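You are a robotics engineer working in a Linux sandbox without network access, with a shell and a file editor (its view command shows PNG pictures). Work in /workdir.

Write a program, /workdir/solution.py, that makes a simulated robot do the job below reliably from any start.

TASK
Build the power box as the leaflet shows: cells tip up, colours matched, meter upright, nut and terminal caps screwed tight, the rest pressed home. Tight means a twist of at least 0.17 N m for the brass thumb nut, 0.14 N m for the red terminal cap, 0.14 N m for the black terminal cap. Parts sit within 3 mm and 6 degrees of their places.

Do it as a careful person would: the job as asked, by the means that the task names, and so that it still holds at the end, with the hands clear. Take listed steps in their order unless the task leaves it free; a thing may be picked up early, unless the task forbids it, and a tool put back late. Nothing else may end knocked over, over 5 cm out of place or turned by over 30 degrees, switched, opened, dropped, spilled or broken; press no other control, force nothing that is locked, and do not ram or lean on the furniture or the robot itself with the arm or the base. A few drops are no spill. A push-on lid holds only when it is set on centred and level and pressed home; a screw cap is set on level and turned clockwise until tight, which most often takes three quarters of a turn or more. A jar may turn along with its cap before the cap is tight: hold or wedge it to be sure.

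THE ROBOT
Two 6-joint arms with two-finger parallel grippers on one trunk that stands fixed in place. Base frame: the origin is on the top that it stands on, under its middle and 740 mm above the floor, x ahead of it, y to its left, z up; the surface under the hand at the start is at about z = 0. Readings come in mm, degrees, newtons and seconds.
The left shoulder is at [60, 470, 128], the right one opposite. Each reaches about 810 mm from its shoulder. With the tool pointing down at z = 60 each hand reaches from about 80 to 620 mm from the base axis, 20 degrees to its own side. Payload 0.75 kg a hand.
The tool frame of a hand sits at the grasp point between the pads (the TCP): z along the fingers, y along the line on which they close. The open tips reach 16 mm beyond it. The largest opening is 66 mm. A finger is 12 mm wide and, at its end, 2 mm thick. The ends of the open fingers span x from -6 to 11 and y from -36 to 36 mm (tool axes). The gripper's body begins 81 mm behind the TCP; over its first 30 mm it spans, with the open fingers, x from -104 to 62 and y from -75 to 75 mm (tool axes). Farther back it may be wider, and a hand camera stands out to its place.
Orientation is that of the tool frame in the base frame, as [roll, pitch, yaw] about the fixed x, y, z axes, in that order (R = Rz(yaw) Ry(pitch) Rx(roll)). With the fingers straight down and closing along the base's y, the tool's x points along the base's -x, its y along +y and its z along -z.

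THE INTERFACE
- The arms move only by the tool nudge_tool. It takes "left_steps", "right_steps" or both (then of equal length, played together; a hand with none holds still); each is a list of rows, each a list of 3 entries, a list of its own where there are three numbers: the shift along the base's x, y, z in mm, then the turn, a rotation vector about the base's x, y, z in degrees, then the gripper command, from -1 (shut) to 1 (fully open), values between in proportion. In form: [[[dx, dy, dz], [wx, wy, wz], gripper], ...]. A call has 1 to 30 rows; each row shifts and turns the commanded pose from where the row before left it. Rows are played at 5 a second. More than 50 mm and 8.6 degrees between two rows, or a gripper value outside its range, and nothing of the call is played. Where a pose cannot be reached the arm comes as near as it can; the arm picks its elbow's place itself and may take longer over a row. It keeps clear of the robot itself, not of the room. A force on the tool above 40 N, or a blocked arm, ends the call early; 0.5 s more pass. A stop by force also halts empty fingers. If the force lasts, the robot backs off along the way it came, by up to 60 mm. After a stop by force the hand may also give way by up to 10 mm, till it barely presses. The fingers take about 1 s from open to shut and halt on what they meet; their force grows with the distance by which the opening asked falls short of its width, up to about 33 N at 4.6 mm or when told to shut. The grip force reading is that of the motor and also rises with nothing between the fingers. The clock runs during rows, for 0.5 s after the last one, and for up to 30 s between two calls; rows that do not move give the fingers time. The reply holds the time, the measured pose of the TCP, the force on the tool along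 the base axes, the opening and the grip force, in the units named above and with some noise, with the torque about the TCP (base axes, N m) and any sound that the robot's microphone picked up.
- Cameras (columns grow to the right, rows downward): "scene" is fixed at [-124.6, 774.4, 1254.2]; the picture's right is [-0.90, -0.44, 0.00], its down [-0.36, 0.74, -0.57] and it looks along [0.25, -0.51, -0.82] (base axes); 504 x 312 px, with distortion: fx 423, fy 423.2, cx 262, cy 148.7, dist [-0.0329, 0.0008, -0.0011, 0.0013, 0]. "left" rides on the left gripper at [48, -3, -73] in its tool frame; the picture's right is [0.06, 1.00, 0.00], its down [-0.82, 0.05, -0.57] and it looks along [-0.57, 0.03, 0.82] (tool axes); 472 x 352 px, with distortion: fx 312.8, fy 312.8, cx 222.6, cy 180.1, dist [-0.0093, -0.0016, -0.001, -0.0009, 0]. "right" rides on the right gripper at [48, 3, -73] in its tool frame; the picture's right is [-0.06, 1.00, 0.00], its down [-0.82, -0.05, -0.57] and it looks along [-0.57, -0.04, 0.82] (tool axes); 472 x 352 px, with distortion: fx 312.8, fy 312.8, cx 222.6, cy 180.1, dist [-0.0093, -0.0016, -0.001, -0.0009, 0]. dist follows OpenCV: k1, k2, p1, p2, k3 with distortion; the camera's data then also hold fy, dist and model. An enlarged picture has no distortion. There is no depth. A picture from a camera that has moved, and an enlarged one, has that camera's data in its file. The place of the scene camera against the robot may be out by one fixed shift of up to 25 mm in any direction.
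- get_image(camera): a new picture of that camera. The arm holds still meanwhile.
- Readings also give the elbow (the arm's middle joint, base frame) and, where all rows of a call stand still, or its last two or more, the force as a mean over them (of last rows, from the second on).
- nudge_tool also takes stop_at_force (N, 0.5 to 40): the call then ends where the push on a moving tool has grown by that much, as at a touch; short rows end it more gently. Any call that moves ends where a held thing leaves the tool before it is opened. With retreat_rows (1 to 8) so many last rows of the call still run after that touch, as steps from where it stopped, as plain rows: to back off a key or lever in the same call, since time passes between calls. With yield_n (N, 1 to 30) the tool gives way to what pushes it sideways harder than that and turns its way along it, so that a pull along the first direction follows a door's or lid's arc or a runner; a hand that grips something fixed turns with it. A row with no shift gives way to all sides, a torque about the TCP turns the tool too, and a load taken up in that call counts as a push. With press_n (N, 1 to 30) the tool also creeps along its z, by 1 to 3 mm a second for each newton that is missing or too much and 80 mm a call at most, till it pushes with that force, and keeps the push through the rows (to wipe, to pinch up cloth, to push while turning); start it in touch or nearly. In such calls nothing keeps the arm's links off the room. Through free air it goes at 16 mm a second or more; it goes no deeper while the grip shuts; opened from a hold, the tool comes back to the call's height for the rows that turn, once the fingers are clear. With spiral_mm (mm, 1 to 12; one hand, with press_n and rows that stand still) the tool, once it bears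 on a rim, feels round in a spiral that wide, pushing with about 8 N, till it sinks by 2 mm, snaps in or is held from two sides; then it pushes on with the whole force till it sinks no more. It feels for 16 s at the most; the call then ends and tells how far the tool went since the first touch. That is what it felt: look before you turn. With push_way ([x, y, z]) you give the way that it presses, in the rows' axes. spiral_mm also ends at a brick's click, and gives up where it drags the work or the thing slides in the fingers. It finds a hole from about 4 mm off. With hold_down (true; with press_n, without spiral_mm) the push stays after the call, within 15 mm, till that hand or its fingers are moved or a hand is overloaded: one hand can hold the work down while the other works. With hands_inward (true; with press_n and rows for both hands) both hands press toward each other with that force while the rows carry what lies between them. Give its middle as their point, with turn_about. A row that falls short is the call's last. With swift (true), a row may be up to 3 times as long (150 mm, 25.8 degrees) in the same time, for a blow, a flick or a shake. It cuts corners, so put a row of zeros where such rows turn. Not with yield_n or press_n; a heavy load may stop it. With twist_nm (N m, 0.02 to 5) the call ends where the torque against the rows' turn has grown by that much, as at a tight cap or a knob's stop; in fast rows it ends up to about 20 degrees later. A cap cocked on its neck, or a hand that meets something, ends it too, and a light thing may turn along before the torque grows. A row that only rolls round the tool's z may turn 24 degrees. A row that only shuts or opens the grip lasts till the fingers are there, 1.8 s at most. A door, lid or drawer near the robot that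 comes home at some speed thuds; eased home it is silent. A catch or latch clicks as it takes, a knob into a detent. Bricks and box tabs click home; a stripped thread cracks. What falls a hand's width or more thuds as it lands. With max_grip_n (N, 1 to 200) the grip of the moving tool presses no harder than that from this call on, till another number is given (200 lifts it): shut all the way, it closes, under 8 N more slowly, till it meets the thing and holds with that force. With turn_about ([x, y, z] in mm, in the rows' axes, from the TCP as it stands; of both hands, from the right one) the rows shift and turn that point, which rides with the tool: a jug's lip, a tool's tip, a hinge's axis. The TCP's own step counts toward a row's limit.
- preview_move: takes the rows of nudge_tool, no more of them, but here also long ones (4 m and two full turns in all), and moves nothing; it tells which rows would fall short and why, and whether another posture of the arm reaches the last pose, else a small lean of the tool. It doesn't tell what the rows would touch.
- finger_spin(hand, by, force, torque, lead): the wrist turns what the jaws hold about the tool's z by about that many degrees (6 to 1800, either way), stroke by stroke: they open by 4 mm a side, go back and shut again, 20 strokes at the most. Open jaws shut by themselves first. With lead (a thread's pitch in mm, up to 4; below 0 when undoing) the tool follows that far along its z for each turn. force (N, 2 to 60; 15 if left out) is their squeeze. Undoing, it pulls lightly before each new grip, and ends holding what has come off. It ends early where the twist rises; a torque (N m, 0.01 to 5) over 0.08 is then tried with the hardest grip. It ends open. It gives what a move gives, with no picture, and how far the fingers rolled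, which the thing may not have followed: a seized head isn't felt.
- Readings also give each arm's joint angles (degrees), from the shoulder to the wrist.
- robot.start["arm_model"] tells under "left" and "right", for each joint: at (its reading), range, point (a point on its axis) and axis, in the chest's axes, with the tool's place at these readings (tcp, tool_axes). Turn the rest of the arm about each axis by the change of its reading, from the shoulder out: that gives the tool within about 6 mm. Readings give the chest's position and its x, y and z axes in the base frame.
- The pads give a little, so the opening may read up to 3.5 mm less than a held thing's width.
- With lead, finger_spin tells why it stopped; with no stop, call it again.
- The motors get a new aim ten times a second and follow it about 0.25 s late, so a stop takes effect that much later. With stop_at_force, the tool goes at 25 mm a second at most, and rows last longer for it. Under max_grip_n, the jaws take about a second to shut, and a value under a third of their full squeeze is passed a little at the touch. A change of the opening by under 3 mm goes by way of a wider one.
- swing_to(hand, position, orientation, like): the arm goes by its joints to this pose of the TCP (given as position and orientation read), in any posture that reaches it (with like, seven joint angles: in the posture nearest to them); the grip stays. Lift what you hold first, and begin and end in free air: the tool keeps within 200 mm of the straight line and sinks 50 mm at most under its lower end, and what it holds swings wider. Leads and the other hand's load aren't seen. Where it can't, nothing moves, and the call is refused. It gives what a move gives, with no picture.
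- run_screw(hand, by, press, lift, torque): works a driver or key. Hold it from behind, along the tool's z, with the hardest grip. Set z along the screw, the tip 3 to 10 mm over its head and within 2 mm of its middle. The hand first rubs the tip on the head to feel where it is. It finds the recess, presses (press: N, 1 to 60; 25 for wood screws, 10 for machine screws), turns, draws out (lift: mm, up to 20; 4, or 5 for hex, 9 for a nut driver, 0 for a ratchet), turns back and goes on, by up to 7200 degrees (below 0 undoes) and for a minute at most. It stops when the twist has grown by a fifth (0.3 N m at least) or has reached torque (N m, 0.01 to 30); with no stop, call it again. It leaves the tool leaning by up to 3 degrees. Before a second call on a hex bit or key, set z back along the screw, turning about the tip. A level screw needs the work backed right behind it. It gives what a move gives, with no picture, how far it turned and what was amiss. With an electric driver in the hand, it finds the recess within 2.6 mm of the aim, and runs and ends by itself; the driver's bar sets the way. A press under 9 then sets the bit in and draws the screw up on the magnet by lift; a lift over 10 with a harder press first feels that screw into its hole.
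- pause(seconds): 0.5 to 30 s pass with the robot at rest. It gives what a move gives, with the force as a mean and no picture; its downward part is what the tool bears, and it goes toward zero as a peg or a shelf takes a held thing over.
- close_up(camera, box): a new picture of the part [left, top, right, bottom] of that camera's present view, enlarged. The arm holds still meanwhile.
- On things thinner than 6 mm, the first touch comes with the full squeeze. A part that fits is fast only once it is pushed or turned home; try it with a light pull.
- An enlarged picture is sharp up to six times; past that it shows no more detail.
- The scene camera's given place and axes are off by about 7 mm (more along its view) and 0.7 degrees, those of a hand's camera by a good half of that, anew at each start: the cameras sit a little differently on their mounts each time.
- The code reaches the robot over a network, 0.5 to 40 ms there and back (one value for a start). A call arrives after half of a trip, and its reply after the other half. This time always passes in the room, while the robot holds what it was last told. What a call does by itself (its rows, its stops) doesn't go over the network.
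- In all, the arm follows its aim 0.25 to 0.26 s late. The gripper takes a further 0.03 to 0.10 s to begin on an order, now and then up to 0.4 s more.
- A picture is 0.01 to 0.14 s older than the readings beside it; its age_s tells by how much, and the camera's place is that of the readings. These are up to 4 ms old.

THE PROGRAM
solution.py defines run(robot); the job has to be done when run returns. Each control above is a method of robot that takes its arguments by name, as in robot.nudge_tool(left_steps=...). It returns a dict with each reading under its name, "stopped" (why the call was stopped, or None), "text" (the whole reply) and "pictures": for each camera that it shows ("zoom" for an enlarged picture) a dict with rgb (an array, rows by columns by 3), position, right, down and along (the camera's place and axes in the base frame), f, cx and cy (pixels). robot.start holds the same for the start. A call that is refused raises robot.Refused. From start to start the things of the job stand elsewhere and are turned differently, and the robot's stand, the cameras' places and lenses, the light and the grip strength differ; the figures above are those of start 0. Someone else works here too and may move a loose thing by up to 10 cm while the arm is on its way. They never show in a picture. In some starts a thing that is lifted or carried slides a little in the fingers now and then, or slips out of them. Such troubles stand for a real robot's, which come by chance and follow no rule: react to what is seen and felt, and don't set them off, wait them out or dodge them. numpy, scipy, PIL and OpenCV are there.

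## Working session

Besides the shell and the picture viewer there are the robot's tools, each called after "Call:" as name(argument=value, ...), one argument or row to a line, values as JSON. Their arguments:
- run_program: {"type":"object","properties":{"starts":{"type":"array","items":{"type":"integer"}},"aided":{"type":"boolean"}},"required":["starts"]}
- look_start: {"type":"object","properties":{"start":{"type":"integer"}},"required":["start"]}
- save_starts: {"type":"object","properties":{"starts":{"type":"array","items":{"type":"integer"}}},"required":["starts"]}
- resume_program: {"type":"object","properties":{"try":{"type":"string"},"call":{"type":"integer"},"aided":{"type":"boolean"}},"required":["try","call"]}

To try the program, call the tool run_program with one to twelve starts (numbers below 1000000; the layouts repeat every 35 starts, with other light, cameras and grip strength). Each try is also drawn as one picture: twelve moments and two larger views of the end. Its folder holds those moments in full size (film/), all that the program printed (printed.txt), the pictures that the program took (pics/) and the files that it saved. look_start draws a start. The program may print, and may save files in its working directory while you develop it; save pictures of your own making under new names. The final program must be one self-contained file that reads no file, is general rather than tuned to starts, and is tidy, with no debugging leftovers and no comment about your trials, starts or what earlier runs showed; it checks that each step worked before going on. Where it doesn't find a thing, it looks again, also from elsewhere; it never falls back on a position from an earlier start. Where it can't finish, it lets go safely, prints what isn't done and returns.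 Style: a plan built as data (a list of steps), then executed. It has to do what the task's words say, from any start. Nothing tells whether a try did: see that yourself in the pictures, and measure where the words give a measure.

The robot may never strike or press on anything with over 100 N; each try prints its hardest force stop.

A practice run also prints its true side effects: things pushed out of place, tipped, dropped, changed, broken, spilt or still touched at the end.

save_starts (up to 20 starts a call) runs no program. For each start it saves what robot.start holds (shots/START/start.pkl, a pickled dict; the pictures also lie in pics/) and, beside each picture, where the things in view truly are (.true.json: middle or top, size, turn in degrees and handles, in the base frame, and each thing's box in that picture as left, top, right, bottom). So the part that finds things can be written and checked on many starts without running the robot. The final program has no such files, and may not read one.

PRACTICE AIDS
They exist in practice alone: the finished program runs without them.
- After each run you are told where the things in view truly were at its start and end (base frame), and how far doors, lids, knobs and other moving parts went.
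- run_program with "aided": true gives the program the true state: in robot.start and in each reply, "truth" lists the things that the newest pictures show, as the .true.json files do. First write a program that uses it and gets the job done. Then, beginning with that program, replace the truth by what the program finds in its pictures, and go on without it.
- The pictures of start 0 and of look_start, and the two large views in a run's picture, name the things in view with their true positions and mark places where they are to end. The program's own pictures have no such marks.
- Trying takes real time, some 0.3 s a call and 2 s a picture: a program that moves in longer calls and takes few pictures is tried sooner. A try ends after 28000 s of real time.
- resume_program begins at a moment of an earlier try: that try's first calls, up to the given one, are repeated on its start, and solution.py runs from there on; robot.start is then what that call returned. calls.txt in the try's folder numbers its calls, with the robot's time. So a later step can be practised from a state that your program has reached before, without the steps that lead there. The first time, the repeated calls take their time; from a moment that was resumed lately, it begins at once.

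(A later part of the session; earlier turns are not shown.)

Call:
run_program(
  starts=[0,1,2,3,4,5,6,7,8,9,10,11],
  aided=true,
)

```text
start 0: the program ran to its end; ended at 1624 s after 1433 calls; force stops 0; side effects: none; picture: runs/026_start0/film.png
truly, at the start (base frame, mm): power box base middle [360.0, -29.0, 53.0], turned -89.0 degrees; battery cell middle [239.0, 62.0, 33.0], turned 71.0 degrees; battery cell middle [370.0, 309.0, 38.0], turned 142.0 degrees; battery cell middle [101.0, 184.0, 33.0], turned 83.0 degrees; battery cell middle [111.0, -69.0, 33.0], turned -42.0 degrees; contact plate middle [234.0, -86.0, 14.0], turned -98.0 degrees; brass thumb nut middle [458.0, 11.0, 8.0], turned -93.0 degrees; red fuse middle [465.0, 307.0, 17.0], turned -48.0 degrees; blue fuse middle [216.0, -1.0, 17.0], turned -49.0 degrees; yellow fuse middle [220.0, 105.0, 17.0], turned 139.0 degrees; relay middle [97.0, 130.0, 18.0], turned -140.0 degrees; relay middle [295.0, 398.0, 18.0], turned 44.0 degrees; finned charger middle [210.0, 402.0, 8.0], turned 95.0 degrees; power box hood middle [391.0, -274.0, 68.0], turned -90.0 degrees; volt meter middle [295.0, -342.0, 13.0], turned 140.0 degrees; charging outlet middle [491.0, -414.0, 13.0], turned -158.0 degrees
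truly, at the end (base frame, mm): power box base middle [359.0, -27.0, 53.0], turned -88.0 degrees; battery cell middle [383.0, 50.0, 52.0], turned 98.0 degrees; battery cell middle [331.0, -3.0, 52.0], turned 112.0 degrees; battery cell middle [329.0, 49.0, 52.0], turned 50.0 degrees; contact plate middle [357.0, 24.0, 89.0], turned -88.0 degrees; relay middle [385.0, -38.0, 41.0], turned -178.0 degrees; relay middle [386.0, -71.0, 40.0], turned 1.0 degrees; finned charger middle [362.0, -107.0, 49.0], turned -89.0 degrees; power box hood middle [359.0, -27.0, 80.0], turned -88.0 degrees; volt meter middle [390.0, -100.0, 115.0], turned -88.0 degrees; charging outlet middle [334.0, -102.0, 115.0], turned -88.0 degrees; switch knob middle [360.0, -63.0, 125.0], turned -164.0 degrees; red terminal cap middle [326.0, 41.0, 129.0], turned -149.0 degrees; black terminal cap middle [386.0, 44.0, 129.0], turned -8.0 degrees; charcoal cartridge middle [355.0, 475.0, 22.0], turned -90.0 degrees; funnel lid middle [450.0, 425.0, 14.0], turned -90.0 degrees

start 1: the program ran to its end; ended at 1432 s after 1287 calls; force stops 0; side effects: none; picture: runs/026_start1/film.png
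truly, at the start (base frame, mm): power box base middle [352.0, 8.0, 53.0], turned -94.0 degrees; battery cell middle [474.0, 313.0, 33.0], turned -118.0 degrees; battery cell middle [137.0, 320.0, 33.0], turned 171.0 degrees; battery cell middle [591.0, 337.0, 33.0], turned -126.0 degrees; battery cell middle [247.0, 49.0, 33.0], turned -28.0 degrees; battery cell middle [451.0, -1.0, 33.0], turned -97.0 degrees; battery cell middle [153.0, 104.0, 33.0], turned -67.0 degrees; contact plate middle [212.0, -157.0, 14.0], turned -85.0 degrees; brass thumb nut middle [241.0, -70.0, 8.0], turned 137.0 degrees; red fuse middle [342.0, 391.0, 5.0], turned -109.0 degrees; blue fuse middle [199.0, 195.0, 17.0], turned -51.0 degrees; relay middle [456.0, -116.0, 18.0], turned -165.0 degrees; relay middle [198.0, 93.0, 18.0], turned -33.0 degrees; finned charger middle [159.0, -28.0, 8.0], turned -32.0 degrees; power box hood middle [511.0, -340.0, 68.0], turned -96.0 degrees; volt meter middle [100.0, -266.0, 13.0], turned 14.0 degrees
truly, at the end (base frame, mm): power box base middle [351.0, 9.0, 53.0], turned -94.0 degrees; battery cell middle [327.0, 62.0, 52.0], turned 28.0 degrees; battery cell middle [382.0, 84.0, 52.0], turned -149.0 degrees; battery cell middle [325.0, 36.0, 52.0], turned -57.0 degrees; red fuse middle [323.0, 4.0, 38.0], turned -93.0 degrees; blue fuse middle [322.0, -17.0, 38.0], turned -93.0 degrees; yellow fuse middle [321.0, -38.0, 38.0], turned 88.0 degrees; power box hood middle [351.0, 9.0, 80.0], turned -93.0 degrees; volt meter middle [374.0, -67.0, 115.0], turned -94.0 degrees; charging outlet middle [318.0, -64.0, 115.0], turned -93.0 degrees; switch knob middle [349.0, -27.0, 126.0], turned 139.0 degrees; red terminal cap middle [325.0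, 80.0, 129.0], turned -41.0 degrees; black terminal cap middle [385.0, 77.0, 129.0], turned -159.0 degrees; charcoal cartridge middle [355.0, 475.0, 22.0], turned -90.0 degrees; gravel cartridge middle [260.0, 475.0, 22.0], turned -90.0 degrees; thumb nut middle [455.0, 505.0, 8.0], turned -90.0 degrees

start 2: the simulator could not run this start; take another

start 3: the program did not end by itself; ended at 1186 s after 1120 calls; force stops 0; side effects: none; picture: runs/026_start3/film.png
truly, at the start (base frame, mm): power box base middle [347.0, 4.0, 53.0], turned 87.0 degrees; battery cell middle [48.0, 105.0, 33.0], turned 110.0 degrees; battery cell middle [246.0, 30.0, 33.0], turned -178.0 degrees; battery cell middle [193.0, 133.0, 33.0], turned 162.0 degrees; battery cell middle [70.0, 173.0, 33.0], turned -2.0 degrees; contact plate middle [186.0, -151.0, 14.0], turned -104.0 degrees; brass thumb nut middle [189.0, -2.0, 8.0], turned 25.0 degrees; red fuse middle [290.0, 397.0, 17.0], turned -66.0 degrees; blue fuse middle [237.0, 95.0, 17.0], turned 77.0 degrees; yellow fuse middle [398.0, 238.0, 17.0], turned -6.0 degrees; relay middle [322.0, 232.0, 24.0], turned -33.0 degrees; relay middle [473.0, 346.0, 18.0], turned 62.0 degrees; finned charger middle [130.0, 91.0, 8.0], turned -3.0 degrees; power box hood middle [490.0, -238.0, 68.0], turned 173.0 degrees; volt meter middle [91.0, -210.0, 13.0], turned 160.0 degrees; charging outlet middle [242.0, -263.0, 13.0], turned -124.0 degrees
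truly, at the end (base frame, mm): power box base middle [345.0, 0.0, 53.0], turned 85.0 degrees; battery cell middle [367.0, -54.0, 52.0], turned 34.0 degrees; battery cell middle [366.0, -79.0, 52.0], turned 178.0 degrees; battery cell middle [311.0, -75.0, 52.0], turned -127.0 degrees; battery cell middle [370.0, -27.0, 52.0], turned -9.0 degrees; battery cell middle [314.0, -49.0, 52.0], turned 49.0 degrees; battery cell middle [316.0, -23.0, 52.0], turned -23.0 degrees; contact plate middle [340.0, -51.0, 89.0], turned -94.0 degrees; brass thumb nut middle [340.0, -51.0, 100.0], turned -45.0 degrees; red fuse middle [290.0, 397.0, 17.0], turned -66.0 degrees; blue fuse middle [237.0, 95.0, 17.0], turned 77.0 degrees; yellow fuse middle [398.0, 238.0, 17.0], turned -6.0 degrees; relay middle [322.0, 232.0, 24.0], turned -33.0 degrees; relay middle [473.0, 346.0, 18.0], turned 62.0 degrees; finned charger middle [130.0, 91.0, 8.0], turned -3.0 degrees; power box hood middle [367.0, -182.0, 68.0], turned -171.0 degrees

start 4: the program ran to its end; ended at 6696 s after 5625 calls; force stops 0; side effects: none; picture: runs/026_start4/film.png
truly, at the start (base frame, mm): power box base middle [343.0, -24.0, 53.0], turned -89.0 degrees; battery cell middle [276.0, 370.0, 33.0], turned 124.0 degrees; battery cell middle [386.0, 395.0, 33.0], turned -101.0 degrees; battery cell middle [296.0, 294.0, 38.0], turned 34.0 degrees; battery cell middle [332.0, 117.0, 9.0], turned 0.0 degrees; battery cell middle [160.0, 335.0, 33.0], turned -90.0 degrees; battery cell middle [382.0, 290.0, 38.0], turned 9.0 degrees; contact plate middle [263.0, -231.0, 14.0], turned -99.0 degrees; brass thumb nut middle [167.0, -322.0, 8.0], turned 157.0 degrees; red fuse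 middle [433.0, 209.0, 22.0], turned -123.0 degrees; blue fuse middle [481.0, 232.0, 17.0], turned -175.0 degrees; yellow fuse middle [206.0, 13.0, 17.0], turned -9.0 degrees; relay middle [164.0, 32.0, 18.0], turned 128.0 degrees; relay middle [453.0, 107.0, 18.0], turned 72.0 degrees; finned charger middle [453.0, 27.0, 8.0], turned 161.0 degrees; power box hood middle [495.0, -410.0, 68.0], turned -54.0 degrees
truly, at the end (base frame, mm): power box base middle [342.0, -23.0, 53.0], turned -89.0 degrees; battery cell middle [366.0, 55.0, 52.0], turned -148.0 degrees; battery cell middle [368.0, 3.0, 52.0], turned -49.0 degrees; battery cell middle [314.0, 2.0, 52.0], turned -137.0 degrees; battery cell middle [313.0, 54.0, 52.0], turned -85.0 degrees; contact plate middle [340.0, 28.0, 89.0], turned -88.0 degrees; relay middle [497.0, -69.0, 18.0], turned -83.0 degrees; finned charger middle [344.0, -103.0, 49.0], turned -89.0 degrees; power box hood middle [342.0, -23.0, 80.0], turned -88.0 degrees; volt meter middle [372.0, -96.0, 115.0], turned -88.0 degrees; charging outlet middle [316.0, -98.0, 115.0], turned -88.0 degrees; switch knob middle [343.0, -59.0, 125.0], turned 117.0 degrees; red terminal cap middle [310.0, 46.0, 129.0], turned -38.0 degrees; black terminal cap middle [369.0, 48.0, 129.0], turned -29.0 degrees; charcoal cartridge middle [355.0, 475.0, 22.0], turned -90.0 degrees; funnel lid middle [450.0, 425.0, 14.0], turned -90.0 degrees
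gave up relay no relay was found
gave up red cap no red cap was found
gave up black cap the black cap is not where it was seen

start 5: the program ran to its end; ended at 2728 s after 2284 calls; force stops 0; side effects: none; picture: runs/026_start5/film.png
truly, at the start (base frame, mm): power box base middle [273.0, -79.0, 53.0], turned -85.0 degrees; battery cell middle [119.0, 307.0, 33.0], turned 34.0 degrees; battery cell middle [238.0, 318.0, 9.0], turned 179.0 degrees; battery cell middle [51.0, 203.0, 33.0], turned 30.0 degrees; battery cell middle [382.0, 234.0, 38.0], turned 72.0 degrees; battery cell middle [167.0, 200.0, 33.0], turned -73.0 degrees; battery cell middle [129.0, 251.0, 33.0], turned -65.0 degrees; contact plate middle [246.0, -285.0, 14.0], turned -93.0 degrees; red fuse middle [397.0, 56.0, 17.0], turned 64.0 degrees; blue fuse middle [369.0, -18.0, 17.0], turned -1.0 degrees; yellow fuse middle [145.0, -83.0, 17.0], turned -63.0 degrees; relay middle [124.0, 16.0, 18.0], turned 122.0 degrees; relay middle [416.0, 8.0, 18.0], turned -174.0 degrees; finned charger middle [325.0, 334.0, 8.0], turned 115.0 degrees; power box hood middle [371.0, -326.0, 68.0], turned -82.0 degrees; volt meter middle [91.0, -122.0, 13.0], turned 11.0 degrees
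truly, at the end (base frame, mm): power box base middle [273.0, -78.0, 53.0], turned -86.0 degrees; battery cell middle [293.0, 1.0, 52.0], turned 55.0 degrees; battery cell middle [298.0, -51.0, 52.0], turned 37.0 degrees; battery cell middle [240.0, -4.0, 52.0], turned -108.0 degrees; contact plate middle [268.0, -28.0, 89.0], turned -85.0 degrees; red fuse middle [246.0, -87.0, 38.0], turned 94.0 degrees; blue fuse middle [248.0, -108.0, 38.0], turned 95.0 degrees; relay middle [302.0, -121.0, 41.0], turned -84.0 degrees; finned charger middle [279.0, -158.0, 49.0], turned -86.0 degrees; power box hood middle [273.0, -78.0, 80.0], turned -86.0 degrees; volt meter middle [306.0, -150.0, 115.0], turned -84.0 degrees; charging outlet middle [250.0, -154.0, 115.0], turned -86.0 degrees; switch knob middle [275.0, -114.0, 125.0], turned 133.0 degrees; red terminal cap middle [238.0, -11.0, 129.0], turned 123.0 degrees; black terminal cap middle [298.0, -7.0, 129.0], turned -17.0 degrees; charcoal cartridge middle [305.0, 425.0, 22.0], turned -90.0 degrees
gave up black cap no black cap was found

start 6: the program ran to its end; ended at 1691 s after 1572 calls; force stops 0; side effects: none; picture: runs/026_start6/film.png
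truly, at the start (base frame, mm): power box base middle [345.0, -10.0, 53.0], turned -90.0 degrees; battery cell middle [153.0, 159.0, 33.0], turned 34.0 degrees; battery cell middle [453.0, 45.0, 33.0], turned -55.0 degrees; battery cell middle [368.0, 202.0, 38.0], turned -155.0 degrees; battery cell middle [232.0, 404.0, 33.0], turned 115.0 degrees; battery cell middle [304.0, 311.0, 38.0], turned 85.0 degrees; battery cell middle [215.0, 122.0, 33.0], turned 81.0 degrees; contact plate middle [322.0, -174.0, 14.0], turned -92.0 degrees; brass thumb nut middle [187.0, -107.0, 8.0], turned -114.0 degrees; blue fuse middle [366.0, 388.0, 15.0], turned 5.0 degrees; yellow fuse middle [61.0, 254.0, 17.0], turned 32.0 degrees; relay middle [493.0, 333.0, 18.0], turned -119.0 degrees; relay middle [303.0, 385.0, 18.0], turned 97.0 degrees; finned charger middle [162.0, 9.0, 8.0], turned 4.0 degrees; power box hood middle [478.0, -348.0, 68.0], turned -32.0 degrees; volt meter middle [241.0, 74.0, 13.0], turned -75.0 degrees
truly, at the end (base frame, mm): power box base middle [345.0, -9.0, 53.0], turned -90.0 degrees; battery cell middle [371.0, 16.0, 52.0], turned 119.0 degrees; battery cell middle [372.0, 67.0, 52.0], turned 75.0 degrees; battery cell middle [318.0, 16.0, 52.0], turned 62.0 degrees; battery cell middle [318.0, 67.0, 52.0], turned 12.0 degrees; contact plate middle [345.0, 41.0, 89.0], turned -89.0 degrees; blue fuse middle [318.0, -36.0, 38.0], turned -90.0 degrees; relay middle [370.0, -53.0, 40.0], turned -90.0 degrees; relay middle [371.0, -20.0, 40.0], turned -1.0 degrees; power box hood middle [345.0, -9.0, 80.0], turned -91.0 degrees; volt meter middle [372.0, -84.0, 115.0], turned -91.0 degrees; charging outlet middle [316.0, -83.0, 115.0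], turned 89.0 degrees; switch knob middle [344.0, -45.0, 125.0], turned -34.0 degrees; red terminal cap middle [316.0, 61.0, 129.0], turned 38.0 degrees; black terminal cap middle [376.0, 60.0, 129.0], turned 137.0 degrees; charcoal cartridge middle [355.0, 475.0, 22.0], turned -90.0 degrees

start 7: the program ran to its end; ended at 1857 s after 1707 calls; force stops 0; side effects: none; picture: runs/026_start7/film.png
truly, at the start (base frame, mm): power box base middle [410.0, -190.0, 53.0], turned -107.0 degrees; battery cell middle [293.0, -2.0, 38.0], turned 100.0 degrees; battery cell middle [526.0, 73.0, 33.0], turned -54.0 degrees; battery cell middle [287.0, -140.0, 33.0], turned 5.0 degrees; battery cell middle [188.0, 61.0, 33.0], turned -120.0 degrees; battery cell middle [468.0, 153.0, 33.0], turned -114.0 degrees; battery cell middle [200.0, -123.0, 33.0], turned -86.0 degrees; contact plate middle [254.0, -415.0, 14.0], turned -84.0 degrees; brass thumb nut middle [361.0, -643.0, 8.0], turned 173.0 degrees; red fuse middle [102.0, -122.0, 17.0], turned -143.0 degrees; blue fuse middle [173.0, 8.0, 17.0], turned -13.0 degrees; yellow fuse middle [254.0, -187.0, 17.0], turned -23.0 degrees; relay middle [374.0, 189.0, 18.0], turned -154.0 degrees; relay middle [268.0, -259.0, 18.0], turned 156.0 degrees; finned charger middle [185.0, -253.0, 8.0], turned -37.0 degrees; power box hood middle [540.0, -563.0, 68.0], turned 101.0 degrees
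truly, at the end (base frame, mm): power box base middle [404.0, -196.0, 53.0], turned -107.0 degrees; battery cell middle [402.0, -115.0, 52.0], turned 78.0 degrees; battery cell middle [394.0, -139.0, 52.0], turned -109.0 degrees; battery cell middle [453.0, -130.0, 52.0], turned 123.0 degrees; battery cell middle [386.0, -164.0, 52.0], turned -156.0 degrees; battery cell middle [438.0, -180.0, 52.0], turned -8.0 degrees; red fuse middle [376.0, -193.0, 38.0], turned 72.0 degrees; blue fuse middle [371.0, -214.0, 38.0], turned 73.0 degrees; yellow fuse middle [364.0, -233.0, 39.0], turned 72.0 degrees; relay middle [426.0, -215.0, 40.0], turned 162.0 degrees; relay middle [416.0, -246.0, 41.0], turned 163.0 degrees; finned charger middle [381.0, -272.0, 49.0], turned 72.0 degrees; power box hood middle [404.0, -196.0, 80.0], turned -107.0 degrees; volt meter middle [409.0, -275.0, 115.0], turned -107.0 degrees; charging outlet middle [356.0, -258.0, 115.0], turned 73.0 degrees; switch knob middle [394.0, -230.0, 125.0], turned 141.0 degrees

start 8: the program ran to its end; ended at 1952 s after 1658 calls; force stops 0; side effects: none; picture: runs/026_start8/film.png
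truly, at the start (base frame, mm): power box base middle [345.0, 42.0, 53.0], turned -90.0 degrees; battery cell middle [288.0, 461.0, 33.0], turned 145.0 degrees; battery cell middle [212.0, 207.0, 9.0], turned 91.0 degrees; battery cell middle [341.0, 356.0, 38.0], turned 180.0 degrees; battery cell middle [357.0, 455.0, 33.0], turned 132.0 degrees; battery cell middle [244.0, 43.0, 33.0], turned -76.0 degrees; battery cell middle [539.0, 312.0, 33.0], turned -125.0 degrees; contact plate middle [240.0, -176.0, 14.0], turned -97.0 degrees; brass thumb nut middle [145.0, 45.0, 8.0], turned -94.0 degrees; red fuse middle [202.0, 285.0, 17.0], turned -60.0 degrees; blue fuse middle [395.0, 409.0, 17.0], turned -108.0 degrees; yellow fuse middle [520.0, 440.0, 17.0], turned -84.0 degrees; relay middle [451.0, 58.0, 18.0], turned -71.0 degrees; relay middle [136.0, 184.0, 18.0], turned -30.0 degrees; finned charger middle [477.0, 362.0, 11.0], turned -180.0 degrees; power box hood middle [410.0, -187.0, 68.0], turned -91.0 degrees
truly, at the end (base frame, mm): power box base middle [344.0, 43.0, 53.0], turned -89.0 degrees; battery cell middle [317.0, 67.0, 52.0], turned -121.0 degrees; battery cell middle [371.0, 68.0, 52.0], turned -98.0 degrees; battery cell middle [370.0, 121.0, 52.0], turned 79.0 degrees; battery cell middle [316.0, 94.0, 52.0], turned 0.0 degrees; battery cell middle [316.0, 120.0, 52.0], turned 50.0 degrees; red fuse middle [317.0, 37.0, 38.0], turned -89.0 degrees; blue fuse middle [317.0, 16.0, 38.0], turned 91.0 degrees; yellow fuse middle [318.0, -5.0, 38.0], turned -89.0 degrees; relay middle [370.0, -1.0, 40.0], turned -89.0 degrees; finned charger middle [344.0, -37.0, 49.0], turned -89.0 degrees; power box hood middle [344.0, 43.0, 80.0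], turned -89.0 degrees; volt meter middle [373.0, -31.0, 115.0], turned -90.0 degrees; charging outlet middle [317.0, -31.0, 115.0], turned -89.0 degrees; switch knob middle [344.0, 7.0, 125.0], turned -70.0 degrees; red terminal cap middle [313.0, 113.0, 129.0], turned 156.0 degrees
gave up red cap no red cap was found

start 9: the program did not end by itself; ended at 2170 s after 2345 calls; force stops 0; side effects: none; picture: runs/026_start9/film.png
truly, at the start (base frame, mm): power box base middle [345.0, 40.0, 53.0], turned -90.0 degrees; battery cell middle [495.0, 324.0, 33.0], turned -92.0 degrees; battery cell middle [253.0, 19.0, 33.0], turned -49.0 degrees; battery cell middle [155.0, 365.0, 33.0], turned -123.0 degrees; battery cell middle [246.0, 143.0, 33.0], turned -39.0 degrees; battery cell middle [197.0, -50.0, 33.0], turned -151.0 degrees; contact plate middle [282.0, -147.0, 14.0], turned -101.0 degrees; brass thumb nut middle [296.0, -265.0, 8.0], turned 13.0 degrees; red fuse middle [275.0, 412.0, 17.0], turned -179.0 degrees; blue fuse middle [484.0, 227.0, 17.0], turned -47.0 degrees; yellow fuse middle [209.0, 415.0, 17.0], turned 154.0 degrees; relay middle [442.0, 155.0, 18.0], turned -178.0 degrees; relay middle [355.0, 246.0, 23.0], turned 75.0 degrees; finned charger middle [471.0, 83.0, 8.0], turned 140.0 degrees; power box hood middle [405.0, -190.0, 68.0], turned -99.0 degrees; volt meter middle [340.0, -355.0, 13.0], turned -148.0 degrees
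truly, at the end (base frame, mm): power box base middle [338.0, 45.0, 53.0], turned -90.0 degrees; battery cell middle [364.0, 123.0, 52.0], turned -168.0 degrees; battery cell middle [311.0, 71.0, 52.0], turned -38.0 degrees; battery cell middle [311.0, 122.0, 52.0], turned -101.0 degrees; contact plate middle [338.0, 97.0, 89.0], turned -89.0 degrees; red fuse middle [311.0, 39.0, 39.0], turned 90.0 degrees; blue fuse middle [311.0, 18.0, 38.0], turned -90.0 degrees; yellow fuse middle [312.0, -3.0, 38.0], turned -89.0 degrees; relay middle [365.0, 35.0, 40.0], turned 90.0 degrees; relay middle [365.0, 2.0, 40.0], turned 0.0 degrees; finned charger middle [339.0, -35.0, 49.0], turned -89.0 degrees; power box hood middle [337.0, 46.0, 80.0], turned -90.0 degrees; volt meter middle [366.0, -28.0, 115.0], turned -90.0 degrees; charging outlet middle [310.0, -28.0, 115.0], turned 90.0 degrees; switch knob middle [338.0, 10.0, 125.0], turned -38.0 degrees; red terminal cap middle [307.0, 116.0, 129.0], turned -37.0 degrees
gave up red cap no red cap was found

start 10: the program ran to its end; ended at 1474 s after 1335 calls; force stops 0; side effects: none; picture: runs/026_start10/film.png
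truly, at the start (base frame, mm): power box base middle [239.0, -71.0, 53.0], turned -179.0 degrees; battery cell middle [551.0, 274.0, 33.0], turned -63.0 degrees; battery cell middle [116.0, 200.0, 33.0], turned 36.0 degrees; battery cell middle [314.0, 110.0, 33.0], turned 134.0 degrees; battery cell middle [488.0, 150.0, 33.0], turned 85.0 degrees; battery cell middle [207.0, 327.0, 33.0], turned 25.0 degrees; battery cell middle [383.0, 160.0, 38.0], turned 179.0 degrees; contact plate middle [250.0, -193.0, 14.0], turned -90.0 degrees; brass thumb nut middle [356.0, -184.0, 8.0], turned -156.0 degrees; red fuse middle [314.0, 45.0, 17.0], turned 109.0 degrees; blue fuse middle [92.0, 96.0, 17.0], turned -42.0 degrees; yellow fuse middle [301.0, 381.0, 17.0], turned 165.0 degrees; relay middle [432.0, -69.0, 18.0], turned 97.0 degrees; relay middle [358.0, 108.0, 18.0], turned -66.0 degrees; finned charger middle [178.0, 121.0, 8.0], turned -87.0 degrees; power box hood middle [472.0, -346.0, 68.0], turned -117.0 degrees
truly, at the end (base frame, mm): power box base middle [238.0, -71.0, 53.0], turned -179.0 degrees; power box hood middle [238.0, -60.0, 84.0], turned 179.0 degrees; volt meter middle [164.0, -85.0, 121.0], turned -178.0 degrees; charging outlet middle [165.0, -29.0, 117.0], turned 179.0 degrees; switch knob middle [202.0, -57.0, 129.0], turned -33.0 degrees; red terminal cap middle [309.0, -28.0, 130.0], turned -142.0 degrees; black terminal cap middle [308.0, -88.0, 135.0], turned 70.0 degrees; charcoal cartridge middle [355.0, 475.0, 22.0], turned -90.0 degrees; funnel lid middle [450.0, 425.0, 14.0], turned -90.0 degrees; gravel cartridge middle [260.0, 475.0, 22.0], turned -90.0 degrees; thumb nut middle [455.0, 505.0, 8.0], turned -90.0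 degrees; sand cartridge middle [355.0, 565.0, 22.0], turned -90.0 degrees; thumb nut middle [455.0, 570.0, 8.0], turned -90.0 degrees; parts holder middle [342.0, 242.0, 10.0], turned -90.0 degrees; plate rest middle [250.0, -193.0, 5.0], turned -90.0 degrees; filter stand middle [345.0, 720.0, 111.0], turned -90.0 degrees

start 11: the program ran to its end; ended at 3757 s after 3527 calls; force stops 1, the hardest at 40 N; side effects: none; picture: runs/026_start11/film.png
truly, at the start (base frame, mm): power box base middle [364.0, -1.0, 53.0], turned -93.0 degrees; battery cell middle [429.0, 414.0, 38.0], turned 89.0 degrees; battery cell middle [364.0, 188.0, 33.0], turned 60.0 degrees; battery cell middle [265.0, 236.0, 38.0], turned -71.0 degrees; battery cell middle [51.0, 269.0, 33.0], turned -133.0 degrees; battery cell middle [274.0, 188.0, 33.0], turned -132.0 degrees; battery cell middle [248.0, 76.0, 33.0], turned 149.0 degrees; contact plate middle [224.0, -147.0, 14.0], turned -106.0 degrees; brass thumb nut middle [141.0, -114.0, 8.0], turned -68.0 degrees; red fuse middle [126.0, 27.0, 17.0], turned -1.0 degrees; blue fuse middle [244.0, 139.0, 17.0], turned 9.0 degrees; yellow fuse middle [185.0, 58.0, 17.0], turned 146.0 degrees; relay middle [159.0, 216.0, 18.0], turned 144.0 degrees; relay middle [188.0, 306.0, 18.0], turned 95.0 degrees; finned charger middle [182.0, 135.0, 8.0], turned 161.0 degrees; power box hood middle [410.0, -272.0, 68.0], turned -21.0 degrees
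truly, at the end (base frame, mm): power box base middle [366.0, -3.0, 53.0], turned -94.0 degrees; battery cell middle [398.0, 72.0, 52.0], turned 51.0 degrees; power box hood middle [366.0, -3.0, 80.0], turned -94.0 degrees; volt meter middle [252.0, -263.0, 13.0], turned -27.0 degrees; charging outlet middle [333.0, -75.0, 115.0], turned -94.0 degrees; switch knob middle [363.0, -39.0, 125.0], turned 32.0 degrees; red terminal cap middle [340.0, 69.0, 129.0], turned -67.0 degrees; black terminal cap middle [400.0, 65.0, 133.0], turned -172.0 degrees; funnel lid middle [400.0, 475.0, 14.0], turned -90.0 degrees; charcoal cartridge middle [305.0, 525.0, 22.0], turned -90.0 degrees; parts holder middle [349.0, 321.0, 10.0], turned -86.0 degrees; thumb nut middle [405.0, 555.0, 8.0], turned -90.0 degrees; gravel cartridge middle [210.0, 525.0, 22.0], turned -90.0 degrees; sand cartridge middle [305.0, 615.0, 22.0], turned -90.0 degrees; thumb nut middle [405.0, 620.0, 8.0], turned -90.0 degrees; steel cup middle [210.0, 615.0, 26.0], turned -90.0 degrees
gave up meter no good hold of the meter was got
gave up red cap no red cap was found
gave up black cap no black cap was found
```

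```bash
cd /workdir; ./st 026 | cut -c1-1500; tail -n 5 runs/026_start{3,9,2}/printed.txt; ls runs/026_start2 runs/026_start3
```

```text
026_start0: ?| cel@163 t| cel@200 tttttttttttt[408:cell did not go in]Pt| cel@459 tttt| cel@551 t| cel@588 t| cel@614 t| pla@650 t| nut@678 [690:nut slipped out of the fin]?Ptwwwwwww| redf@815 t| bluf@855 t| yelf@882 t| rel@920 t| rel@948 Pt| cha@999 P[1031:charger slipped out of the]?Pt| hoo@1099 tp| kno@1136 t| out@1164 t| met@1198 t| redc@1223 t(pop)wwwwwp| blac@1319 t(pop)wwwwwpp end@1433
026_start1: ?| cel@130 t| cel@160 t| cel@194 t| cel@223 t| cel@257 tttttttttttt[439:cell did not go in]Ptttt| cel@527 t| pla@559 t| nut@586 twwwwwww| redf@684 Pt| bluf@736 t| yelf@763 t| rel@794 t| rel@823 t| cha@853 Pt| hoo@911 tp| kno@952 t| out@988 t| met@1012 t| redc@1045 tttt(pop)wwwwwp| blac@1180 t(pop)wwwwwpp end@1287
026_start10: ?| cel@121 t| cel@151 ttt| cel@228 t| cel@256 t| cel@290 t| cel@329 [336:cell slipped out of the fi]?tttttttttttt[506:cell did not go in]Pt| pla@547 t| nut@574 twwwwwww| redf@677 t| bluf@711 t| yelf@741 t| rel@768 t| rel@798 t| cha@828 Pt| hoo@885 tp| kno@925 t| out@950 t| met@984 t(pop)p| redc@1035 t(pop)ww[1111:fingers missed the red cap]wwwppppp| blac@1218 [1226:black cap is not where it ]?twwwwwp end@1335
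026_start11: ?| cel@186 t| cel@215 t| cel@243 t| cel@280 tttttttt(F)tttt[505:cell did not go in]P[526:cell slipped out of the fi]?t| cel@573 tttttttttttt[740:cell did not go in]Pt| cel@788 t| pla@828 t| nut@855 twwwwwww| redf@949 t| bluf@983 t| yelf@1015 t| rel@1046 Pt| rel@1098 tt| cha@1150 Pt| hoo@1207 tp| kno@1252 ttt| out@1313 t| met@1351 [1369:no good hold of the meter ][1394:no good hold of the meter ][1419:no good hold of the meter ][1444:no good hold of the meter ][1469:no good hold of the meter ][1494:no good hold of the meter ][1519:no good hold of the meter ][1544:no good hold of the meter ][1569:no good hold of the meter ]GAVEUP| redc@1570 t(pop)wwwww[1669:red cap is not where it wa]?[1762:red cap is not where it wa]?[1970:red cap is not where it wa]?[2177:red cap is not where it wa]???[2705:no red cap was found][2705:no red cap was found][2705:no red cap was found][2705:no red cap was found][2705:no red cap was found]GAVEUP| blac@2705 t[2747:black cap is not where it ]?[2956:black cap is not where it ]???[3517:no black cap was found][3517:no black cap was found][3517:no black cap was found][3517:no black cap was found][3517:no black cap was found][3517:no black cap was found][3517:no black cap was found]GAVEUPp end@3527
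026_start2: ?| cel@122 t| cel@155 t| cel@181 t| cel@217 t| cel@254 tttttttttttt[455:cell did not go in]Ptttttttttttt[662:cell did not go in]Pttt| cel@743 t| pla@773 Pt| nut@828 twwwwwww[939:nut is not where it was se]?[1129:nut is not where it was se]???[1645:no nut was found][1645:no nut was found][1645:no nut was found][1645:no nut was found][1645:no nut was found][1645:no nut was found][1645:no nut was found]GAVEUP| redf@1645 Pt| bluf@1704 Pt| yelf@1757 t| rel@1794 t| rel@1833 t| cha@1872 P[1898:charger is not where it wa]?tttttttttttt[2246:charger did not go in]Pt| hoo@2296 tp| kno@2336 ttp| out@2393 tp| met@2440 [2448:meter is not where it was ]?t| redc@2484 t[2522:red cap is not where it wa]?? end@2891
026_start3: ?| cel@206 t| cel@239 t| cel@270 t| cel@300 tttttttttttt[460:cell did not go in]P[482:cell slipped out of the fi]?tp| cel@538 t| cel@574 [590:cell slipped out of the fi]?PPt| pla@665 t| nut@697 twwwwwww[809:nut is not where it was se]?? end@1118
026_start4: ?| cel@133 t| cel@164 ttt| cel@232 tp| cel@280 t| cel@320 tttttttttttt[513:cell did not go in]Pttt| cel@591 Pt| pla@644 tt| nut@685 twwwwwwww| redf@794 t| bluf@835 t| yelf@867 t| rel@903 t| rel@935 ttttttt[1079:relay is not where it was ]?[1121:relay is not where it was ]?[1384:relay is not where it was ]???[1965:relay is not where it was ]?[2208:no relay was found][2208:no relay was found][2208:no relay was found][2208:no relay was found][2208:no relay was found]GAVEUP| cha@2208 Pt| hoo@2274 t(pop)p| kno@2310 tp| out@2353 t| met@2384 t| redc@2419 t(pop)wwwww[2515:red cap is not where it wa]???[3117:red cap is not where it wa]?[3332:no red cap was found][3332:no red cap was found][3332:no red cap was found][3332:no red cap was found][3332:no red cap was found][3332:no red cap was found][3332:no red cap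 was found]GAVEUP| blac@3332 twwwww[3434:black cap is not where it ]??[3853:black cap is not where it ]?[4085:black cap is not where it ]?[4292:black cap is not where it ]?[4514:black cap is not where it ]?[4718:black cap is not where it ]?[4916:black cap is not where it ]?[5147:black cap is not where it ]?[5397:black cap is not where it ]GAVEUP?p end@5625
026_start5: ?| cel@177 t| cel@216 tp| cel@268 tttttttttttt[461:cell did not go in]Pt| cel@508 t| cel@536 t| cel@571 tt[615:cell cannot be brought to ]P[636:fingers missed the cell]t| pla@676 Pt| nut@716 twwwwwww| redf@809 t| bluf@843 t| yelf@872 t| rel@899 t| rel@929 t| cha@967 P[999:charger is not where it wa]?t| hoo@1070 tp| kno@1103 t| out@1130 tp| met@1168 ttttt(pop)p| redc@1232 (pop)twwwwwp| blac@1331 tww(pop)www[1420:black cap is not where it ]???[2043:black cap is not where it ]?[2274:no black cap was found][2274:no black cap was found][2274:no black cap was found][2274:no black cap was found][2274:no black cap was found][2274:no black cap was found][2274:no black cap was found]GAVEUPp end@2284
026_start6: ?| cel@196 t| cel@239 tttttttttt| cel@415 t| cel@450 tp| cel@500 t| cel@540 t| pla@573 t| nut@599 twwwwwww| redf@696 t| bluf@727 t| yelf@759 t| rel@793 t| rel@826 t| cha@852 Pt| hoo@911 tp| kno@947 tttttttttttt| out@1124 tp| met@1166 tp| redc@1203 t(pop)wwwwwp| blac@1302 tttttttttttt[1461:black cap did not go in]Pt(pop)wwwwwpp end@1572
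026_start7: ?| cel@190 t| cel@226 t| cel@264 Ptttttttttttt[444:cell did not go in]P[458:cell is not where it was s]?tttttttttttt[639:cell did not go in]Pt| cel@689 ttttttttttt| cel@866 Pt| cel@923 t| pla@960 tttt| nut@1012 twwwwwww| redf@1113 t| bluf@1143 [1145:blue fuse is not where it ]?t| yelf@1193 t| rel@1221 Pt| rel@1270 t| cha@1302 Pt| hoo@1351 tp| kno@1397 t| out@1425 t| met@1451 t| redc@1477 t(pop)wwwwwwp| blac@1579 tt(pop)wwwwwpp end@1707
026_start8: ?| cel@161 tt| cel@201 t| cel@237 t| cel@264 tp| cel@318 ttt| cel@390 t| pla@425 tt| nut@465 twwwwwww| redf@564 t| bluf@598 t| yelf@642 t| rel@670 t| rel@700 t| cha@726 Pt| hoo@772 tp| kno@816 tt| out@864 tp| met@907 t| redc@932 twww(pop)ww[1021:red cap is not where it wa]???[1513:no red cap was found][1513:no red cap was found][1513:no red cap was found][1513:no red cap was found][1513:no red cap was found][1513:no red cap was found][1513:no red cap was found][1513:no red cap was found]GAVEUP| blac@1513 ttt(pop)(pop)wwwwwpp end@1658
026_start9: ?| cel@212 t| cel@247 tttttttttt| cel@396 tp| cel@442 t| cel@474 t| cel@509 tt| pla@568 Pt| nut@617 twwwwwww| redf@720 t| bluf@756 t| yelf@800 t| rel@837 t| rel@873 t| cha@914 PPt| hoo@983 tp| kno@1025 t| out@1055 t| met@1080 t| redc@1104 (pop)twwwww[1186:red cap is not where it wa]???[1799:no red cap was found][1799:no red cap was found][1799:no red cap was found][1799:no red cap was found][1799:no red cap was found][1799:no red cap was found][1799:no red cap was found][1799:no red cap was found]GAVEUP| blac@1799 [1806:black cap is not where it ]?[2057:black cap is not where it ]?[2310:black cap is not where it ] end@2342
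==> runs/026_start3/printed.txt <==

==> runs/026_start9/printed.txt <==
gave up red cap no red cap was found

==> runs/026_start2/printed.txt <==
gave up nut no nut was found
runs/026_start2:
fits.pkl
log.txt
pics
printed.txt
solution.py
states.pkl
trace.pkl
views.pkl

runs/026_start3:
calls.txt
film
film.png
fits.pkl
log.txt
pics
printed.txt
solution.py
states.pkl
trace.pkl
views.pkl
```

```bash
cd /workdir && cat lg; free -m; tail -n 3 runs/026_start3/calls.txt | cut -c1-300; tail -n 3 runs/026_start3/log.txt | cut -c1-300;  awk '$1>=200 && $1<=300' runs/026_start0/log.txt | grep -v -e '  settle' -e ' > ' | cut -c1-190
```

```text
#!/bin/bash
# lg run [from-pattern] [to-pattern]: log without settle noise; Q=1 drops the calls that hold no news
sed -E 's/ +(left|right) joints allow[^]]*\]//g; s/> nudge_ \{.(l|r)(eft|ight)_steps.: /> \1{/; s/ \/? ?stops so far.*//; s/ +/ /g' /workdir/runs/$1/log.txt | sed -n "/${2:-calib}/,/${3:-NEVER}/{p;/${3:-NEVER}/q}" | awk '/ settle /{s=1;next} s&&/ > /&&!/STOP|heard/{s=0;next} {s=0;print}' | grep -v -E "${X:-witness}" | awk -v q=${Q:-0} '!(q&&/ > /&&!/STOP|heard/)' | cut -c1-${W:-200}
               total        used        free      shared  buff/cache   available
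Mem:            3987         447        3500          13         315        3539
Swap:              0           0           0
1118 1186.1 s nudge_tool
1119 1186.1 s close_up
1120 1186.4 s close_up
1103 1178.6       > nudge_ {'left_steps': 7} [320.58 233.69 389.76] F [ 1.3 -0.8 -3.9] M [0.08, 0.21, -0.23] w 65.7 0.2  
1117 1178.6   travel left [-43.     6.05  63.74 -37.68  96.37 -77.88] level 0 0 slack 12.0
1118 1186.1       > nudge_ {'left_steps': 6} [272.9  108.76 365.3 ] F [ 0.3 -0.9  5.6] M [0.25, 0.18, -0.18] w 65.7 0.0  
 200  197.7   INSPECT cell view 137 0.65 124 [0.1 0.4 2.2 | 1.9 0.2 1.4]
 200  197.7   TRUTH cell [ 0.46 -0.11  0.  ] yaw 145.0 tilt 0 [20.0, 85.0] carrier [360.0, -29.0, 53.0] -89.0
 200  197.7 ===== 1 cell
 200  197.7 route cell 36 [('left', '[113.1 -73.2 62.4 | -179.3 9.4 106.0]', '[335.1 17.6 82.2 | 179.9 9.1 151.3]')]
 200  197.7   travel left [-86.03  32.59  67.36   4.82  71.1   -9.44] level 130 0 slack 2.26
 202  201.3   locate cell view 138 0.73 1.0 known 0.72 best cell 0.79 [ -0.01   0.26   0.23  -0.18  -0.75 -12.2 ] [112.6 -72.9 0.4 | -0.6 -0.2 -11.3]
 207  204.9   between view 139 0.71 1.0 [-0.06  0.25  0.16 -0.18 -0.06  0.  ]
 208  205.9   gripped 16.9 of 18
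 208  205.9   travel left [-61.41  31.52  54.     8.08  87.78 -29.72] level 0 0 slack 4.8
 210  209.1   sight view 140 0.71 580 [-0.39 -0.15  0.3  -0.04 -0.   -0.03] [362.3 -32.6 0.3 | 0.1 -0.0 -88.8]
 210  209.1   travel left [-61.44  31.33  62.98   8.14  78.97 -30.41] level 0 0 slack 2.39
 212  210.5   sight view 141 0.69 737 [ 0.11  0.12 -0.44 -0.01 -0.01  0.05] [362.4 -32.5 -0.1 | 0.1 -0.0 -88.7]
 213  210.5   gauge view 142 0.81 [ 0.08 -0.08  0.17 -0.44 -0.17  0.63]
 216  212.7   gauge view 143 0.79 [-0.25 -0.38  0.17 -0.12 -0.33 -0.37]
 217  212.7   sight view 144 0.65 642 [ 0.22 -0.04  0.01  0.01 -0.08  0.02] [362.7 -32.5 -0.0 | 0.2 -0.0 -88.7]
 225  218.9   over [1.1 0.1 24.2 | -0.3 0.3 -0.2] [0. 0.] 14.5
 225  218.9   TRUTH cell [ 2.54  0.84 23.  ] yaw 1.0 tilt 1 [43.0, 109.0] carrier [360.0, -29.0, 53.0] -89.0
 226  220.3    sink 11.74 left -2.38 bearing 0.88
 226  220.3   SUNK cell 0 7.3 [-1.1 -0.5 10.2 | -1.0 1.6 -0.2]
 227  221.2   pushed 4.0 [-1.7 -0.9 0.9 | -0.5 0.7 -0.1] 2.72
 228  222.2   pushed 4.0 [-1.6 -0.9 1.0 | -0.4 0.4 -0.2] 5.03
 230  222.9   gauge view 145 0.66 [-1.17 -0.42  0.25 -0.06 -5.83 -0.12]
 231  222.9   sight view 146 0.64 562 [-0.12 -0.02  0.09 -0.1  -0.11  0.04] [362.6 -32.5 0.2 | 0.3 -0.1 -88.7]
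 231  222.9   entered [1.9 4.4 1.4 | 4.6 -2.4 -0.1] []
 231  222.9   TRUTH cell [-0.48 -0.11  0.  ] yaw 1.0 tilt 0 [20.0, 85.0] carrier [360.0, -29.0, 53.0] -89.0
 232  225.0    sink -21.08 left -0.59 bearing -10.18
 233  225.0   gauge view 147 0.74 [ 0.17 -0.5  -0.04  0.19  3.33 -0.75]
 234  225.0   sight view 148 0.65 645 [ 0.01 -0.14 -0.16  0.03 -0.01 -0.02] [362.6 -32.7 0.0 | 0.3 -0.1 -88.7]
 242  231.3   over [-0.0 1.2 23.2 | 2.1 -2.3 -0.1] [0.25 0.25] 14.5
 242  231.3   TRUTH cell [-0.48 -0.11 22.  ] yaw 1.0 tilt 1 [42.0, 107.0] carrier [360.0, -29.0, 53.0] -89.0
 243  232.7    sink 10.66 left 0.16 bearing 0.87
 243  232.7   SUNK cell 1 4.86 [-0.6 1.0 12.6 | 1.6 -1.5 -0.1]
 244  233.6   pushed 4.0 [-1.8 -0.8 0.9 | -0.0 0.6 0.0] -0.11
 245  234.5   pushed 4.0 [-1.8 -0.8 0.8 | -0.0 0.6 0.0] 5.69
 247  235.3   gauge view 149 0.63 [-1.08 -0.54  0.08 -0.13 -5.67 -0.25]
 248  235.3   sight view 150 0.62 559 [-0.    0.05  0.15  0.03 -0.03  0.04] [362.7 -32.6 0.2 | 0.3 -0.1 -88.6]
 248  235.3   entered [2.4 4.4 1.4 | 4.9 -2.4 0.2] []
 248  235.3   TRUTH cell [ 0.52 -0.12  0.  ] yaw 2.0 tilt 0 [20.0, 85.0] carrier [360.0, -29.0, 53.0] -89.0
 249  237.4    sink -21.05 left 0.95 bearing -9.52
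 250  237.4   gauge view 151 0.73 [ 0.25 -0.38  0.   -0.06  5.67 -0.5 ]
 251  237.4   sight view 152 0.65 643 [ 0.17  0.16 -0.21  0.02  0.06 -0.06] [362.8 -32.5 -0.1 | 0.3 -0.1 -88.7]
 259  243.8   over [1.9 0.2 24.3 | 0.9 -1.4 -0.3] [0.25 0.  ] 14.5
 259  243.8   TRUTH cell [ 1.52 -0.14 23.  ] yaw 1.0 tilt 1 [43.0, 109.0] carrier [360.0, -29.0, 53.0] -89.0
 260  245.1    sink 11.75 left -2.06 bearing -0.22
 260  245.1   SUNK cell 2 7.04 [-0.2 0.1 10.5 | 0.1 -0.2 -0.1]
 261  246.1   pushed 4.0 [-1.3 -0.5 1.0 | -0.1 0.3 -0.1] 1.52
 262  247.0   pushed 4.0 [-1.3 -0.5 0.9 | -0.1 0.3 -0.1] 5.29
 264  247.7   gauge view 153 0.67 [-1.08 -0.37  0.21 -0.13 -5.5  -0.37]
 265  247.7   sight view 154 0.61 556 [-0.17 -0.11  0.27 -0.05 -0.03  0.08] [362.7 -32.5 0.2 | 0.3 -0.1 -88.6]
 265  247.7   entered [2.2 4.5 1.3 | 4.5 -2.6 0.1] []
 265  247.7   TRUTH cell [ 0.52 -0.12  0.  ] yaw 2.0 tilt 0 [20.0, 85.0] carrier [360.0, -29.0, 53.0] -89.0
 266  249.9    sink -21.24 left -1.64 bearing -10.98
 267  250.8    sink -1.64 left -0.91 bearing -10.83
 268  250.8   gauge view 155 0.74 [ 0.25 -0.13 -0.   -0.06  5.67 -0.37]
 269  250.8   sight view 156 0.66 634 [ 0.34  0.13 -0.06  0.03  0.05 -0.08] [362.9 -32.4 0.1 | 0.3 -0.1 -88.7]
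 272  253.4   over [1.4 1.2 22.0 | 0.6 -1.5 0.1] [0.75 0.5 ] 14.5
 272  253.4   TRUTH cell [ 1.55  1.86 20.  ] yaw 1.0 tilt 1 [41.0, 106.0] carrier [360.0, -29.0, 53.0] -89.0
 273  254.5    sink 9.49 left -1.22 bearing -0.39
 273  254.5   SUNK cell 3 6.2 [0.0 0.3 11.3 | 0.1 -0.5 0.1]
 274  255.5   pushed 4.0 [-1.1 -0.6 1.8 | -0.4 0.3 0.1] 0.2
 275  256.4   pushed 4.0 [-1.2 -0.8 0.6 | -0.3 0.2 0.1] 5.22
 276  257.3   pushed 4.0 [-1.2 -0.8 0.7 | -0.3 0.2 0.1] 5.58
 278  258.1   gauge view 157 0.67 [-1.08 -0.17  0.13 -0.06 -5.5  -0.25]
 279  258.1   sight view 158 0.62 554 [-0.21 -0.09  0.   -0.04 -0.03  0.06] [362.8 -32.5 0.2 | 0.3 -0.1 -88.6]
 279  258.1   entered [2.2 4.3 1.3 | 4.3 -2.7 0.2] []
 279  258.1   TRUTH cell [-0.48 -0.11  0.  ] yaw 2.0 tilt 1 [20.0, 85.0] carrier [360.0, -29.0, 53.0] -89.0
 280  260.3    sink -21.19 left -1.88 bearing -11.77
 281  261.2    sink -1.88 left 0.55 bearing -11.0
 282  261.2   gauge view 159 0.72 [ 0.75 -0.29 -0.   -0.    5.67 -0.38]
 283  261.2   sight view 160 0.65 631 [-0.19  0.14 -0.03  0.02  0.   -0.07] [362.5 -32.4 0.1 | 0.3 -0.1 -88.7]
 291  267.6   over [0.8 -0.7 18.9 | 0.5 -1.6 -0.3] [ 0.25 -1.  ] 14.5
 291  267.6   TRUTH cell [ 0.5  -1.12 17.  ] yaw 1.0 tilt 1 [38.0, 103.0] carrier [360.0, -29.0, 53.0] -89.0
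 292  268.7    sink 6.41 left -0.81 bearing -0.15
 292  268.7   SUNK cell 4 5.81 [-0.5 -0.3 11.7 | 0.3 -1.0 -0.2]
 293  269.6   pushed 4.0 [-1.3 -1.1 2.1 | -0.3 0.0 -0.2] 1.11
 294  270.6   pushed 4.0 [-1.4 -1.3 0.6 | -0.4 0.1 -0.2] 3.45
 295  271.5   pushed 4.0 [-1.3 -1.3 0.6 | -0.4 0.1 -0.2] 3.5
 297  272.3   gauge view 161 0.67 [-0.92 -0.17  0.13 -0.   -6.5   0.  ]
 298  272.3   sight view 162 0.63 551 [-0.08  0.02  0.19 -0.03 -0.01  0.06] [362.5 -32.4 0.3 | 0.3 -0.1 -88.7]
 298  272.3   entered [2.5 4.4 1.3 | 5.1 -3.3 -0.4] []
 298  272.3   TRUTH cell [-0.48 -0.11  0.  ] yaw 1.0 tilt 1 [20.0, 85.0] carrier [360.0, -29.0, 53.0] -89.0
 299  274.4    sink -21.2 left -0.01 bearing -9.84
 300  274.4   gauge view 163 0.73 [ 0.67 -0.37  0.    0.06  4.17 -0.37]
```

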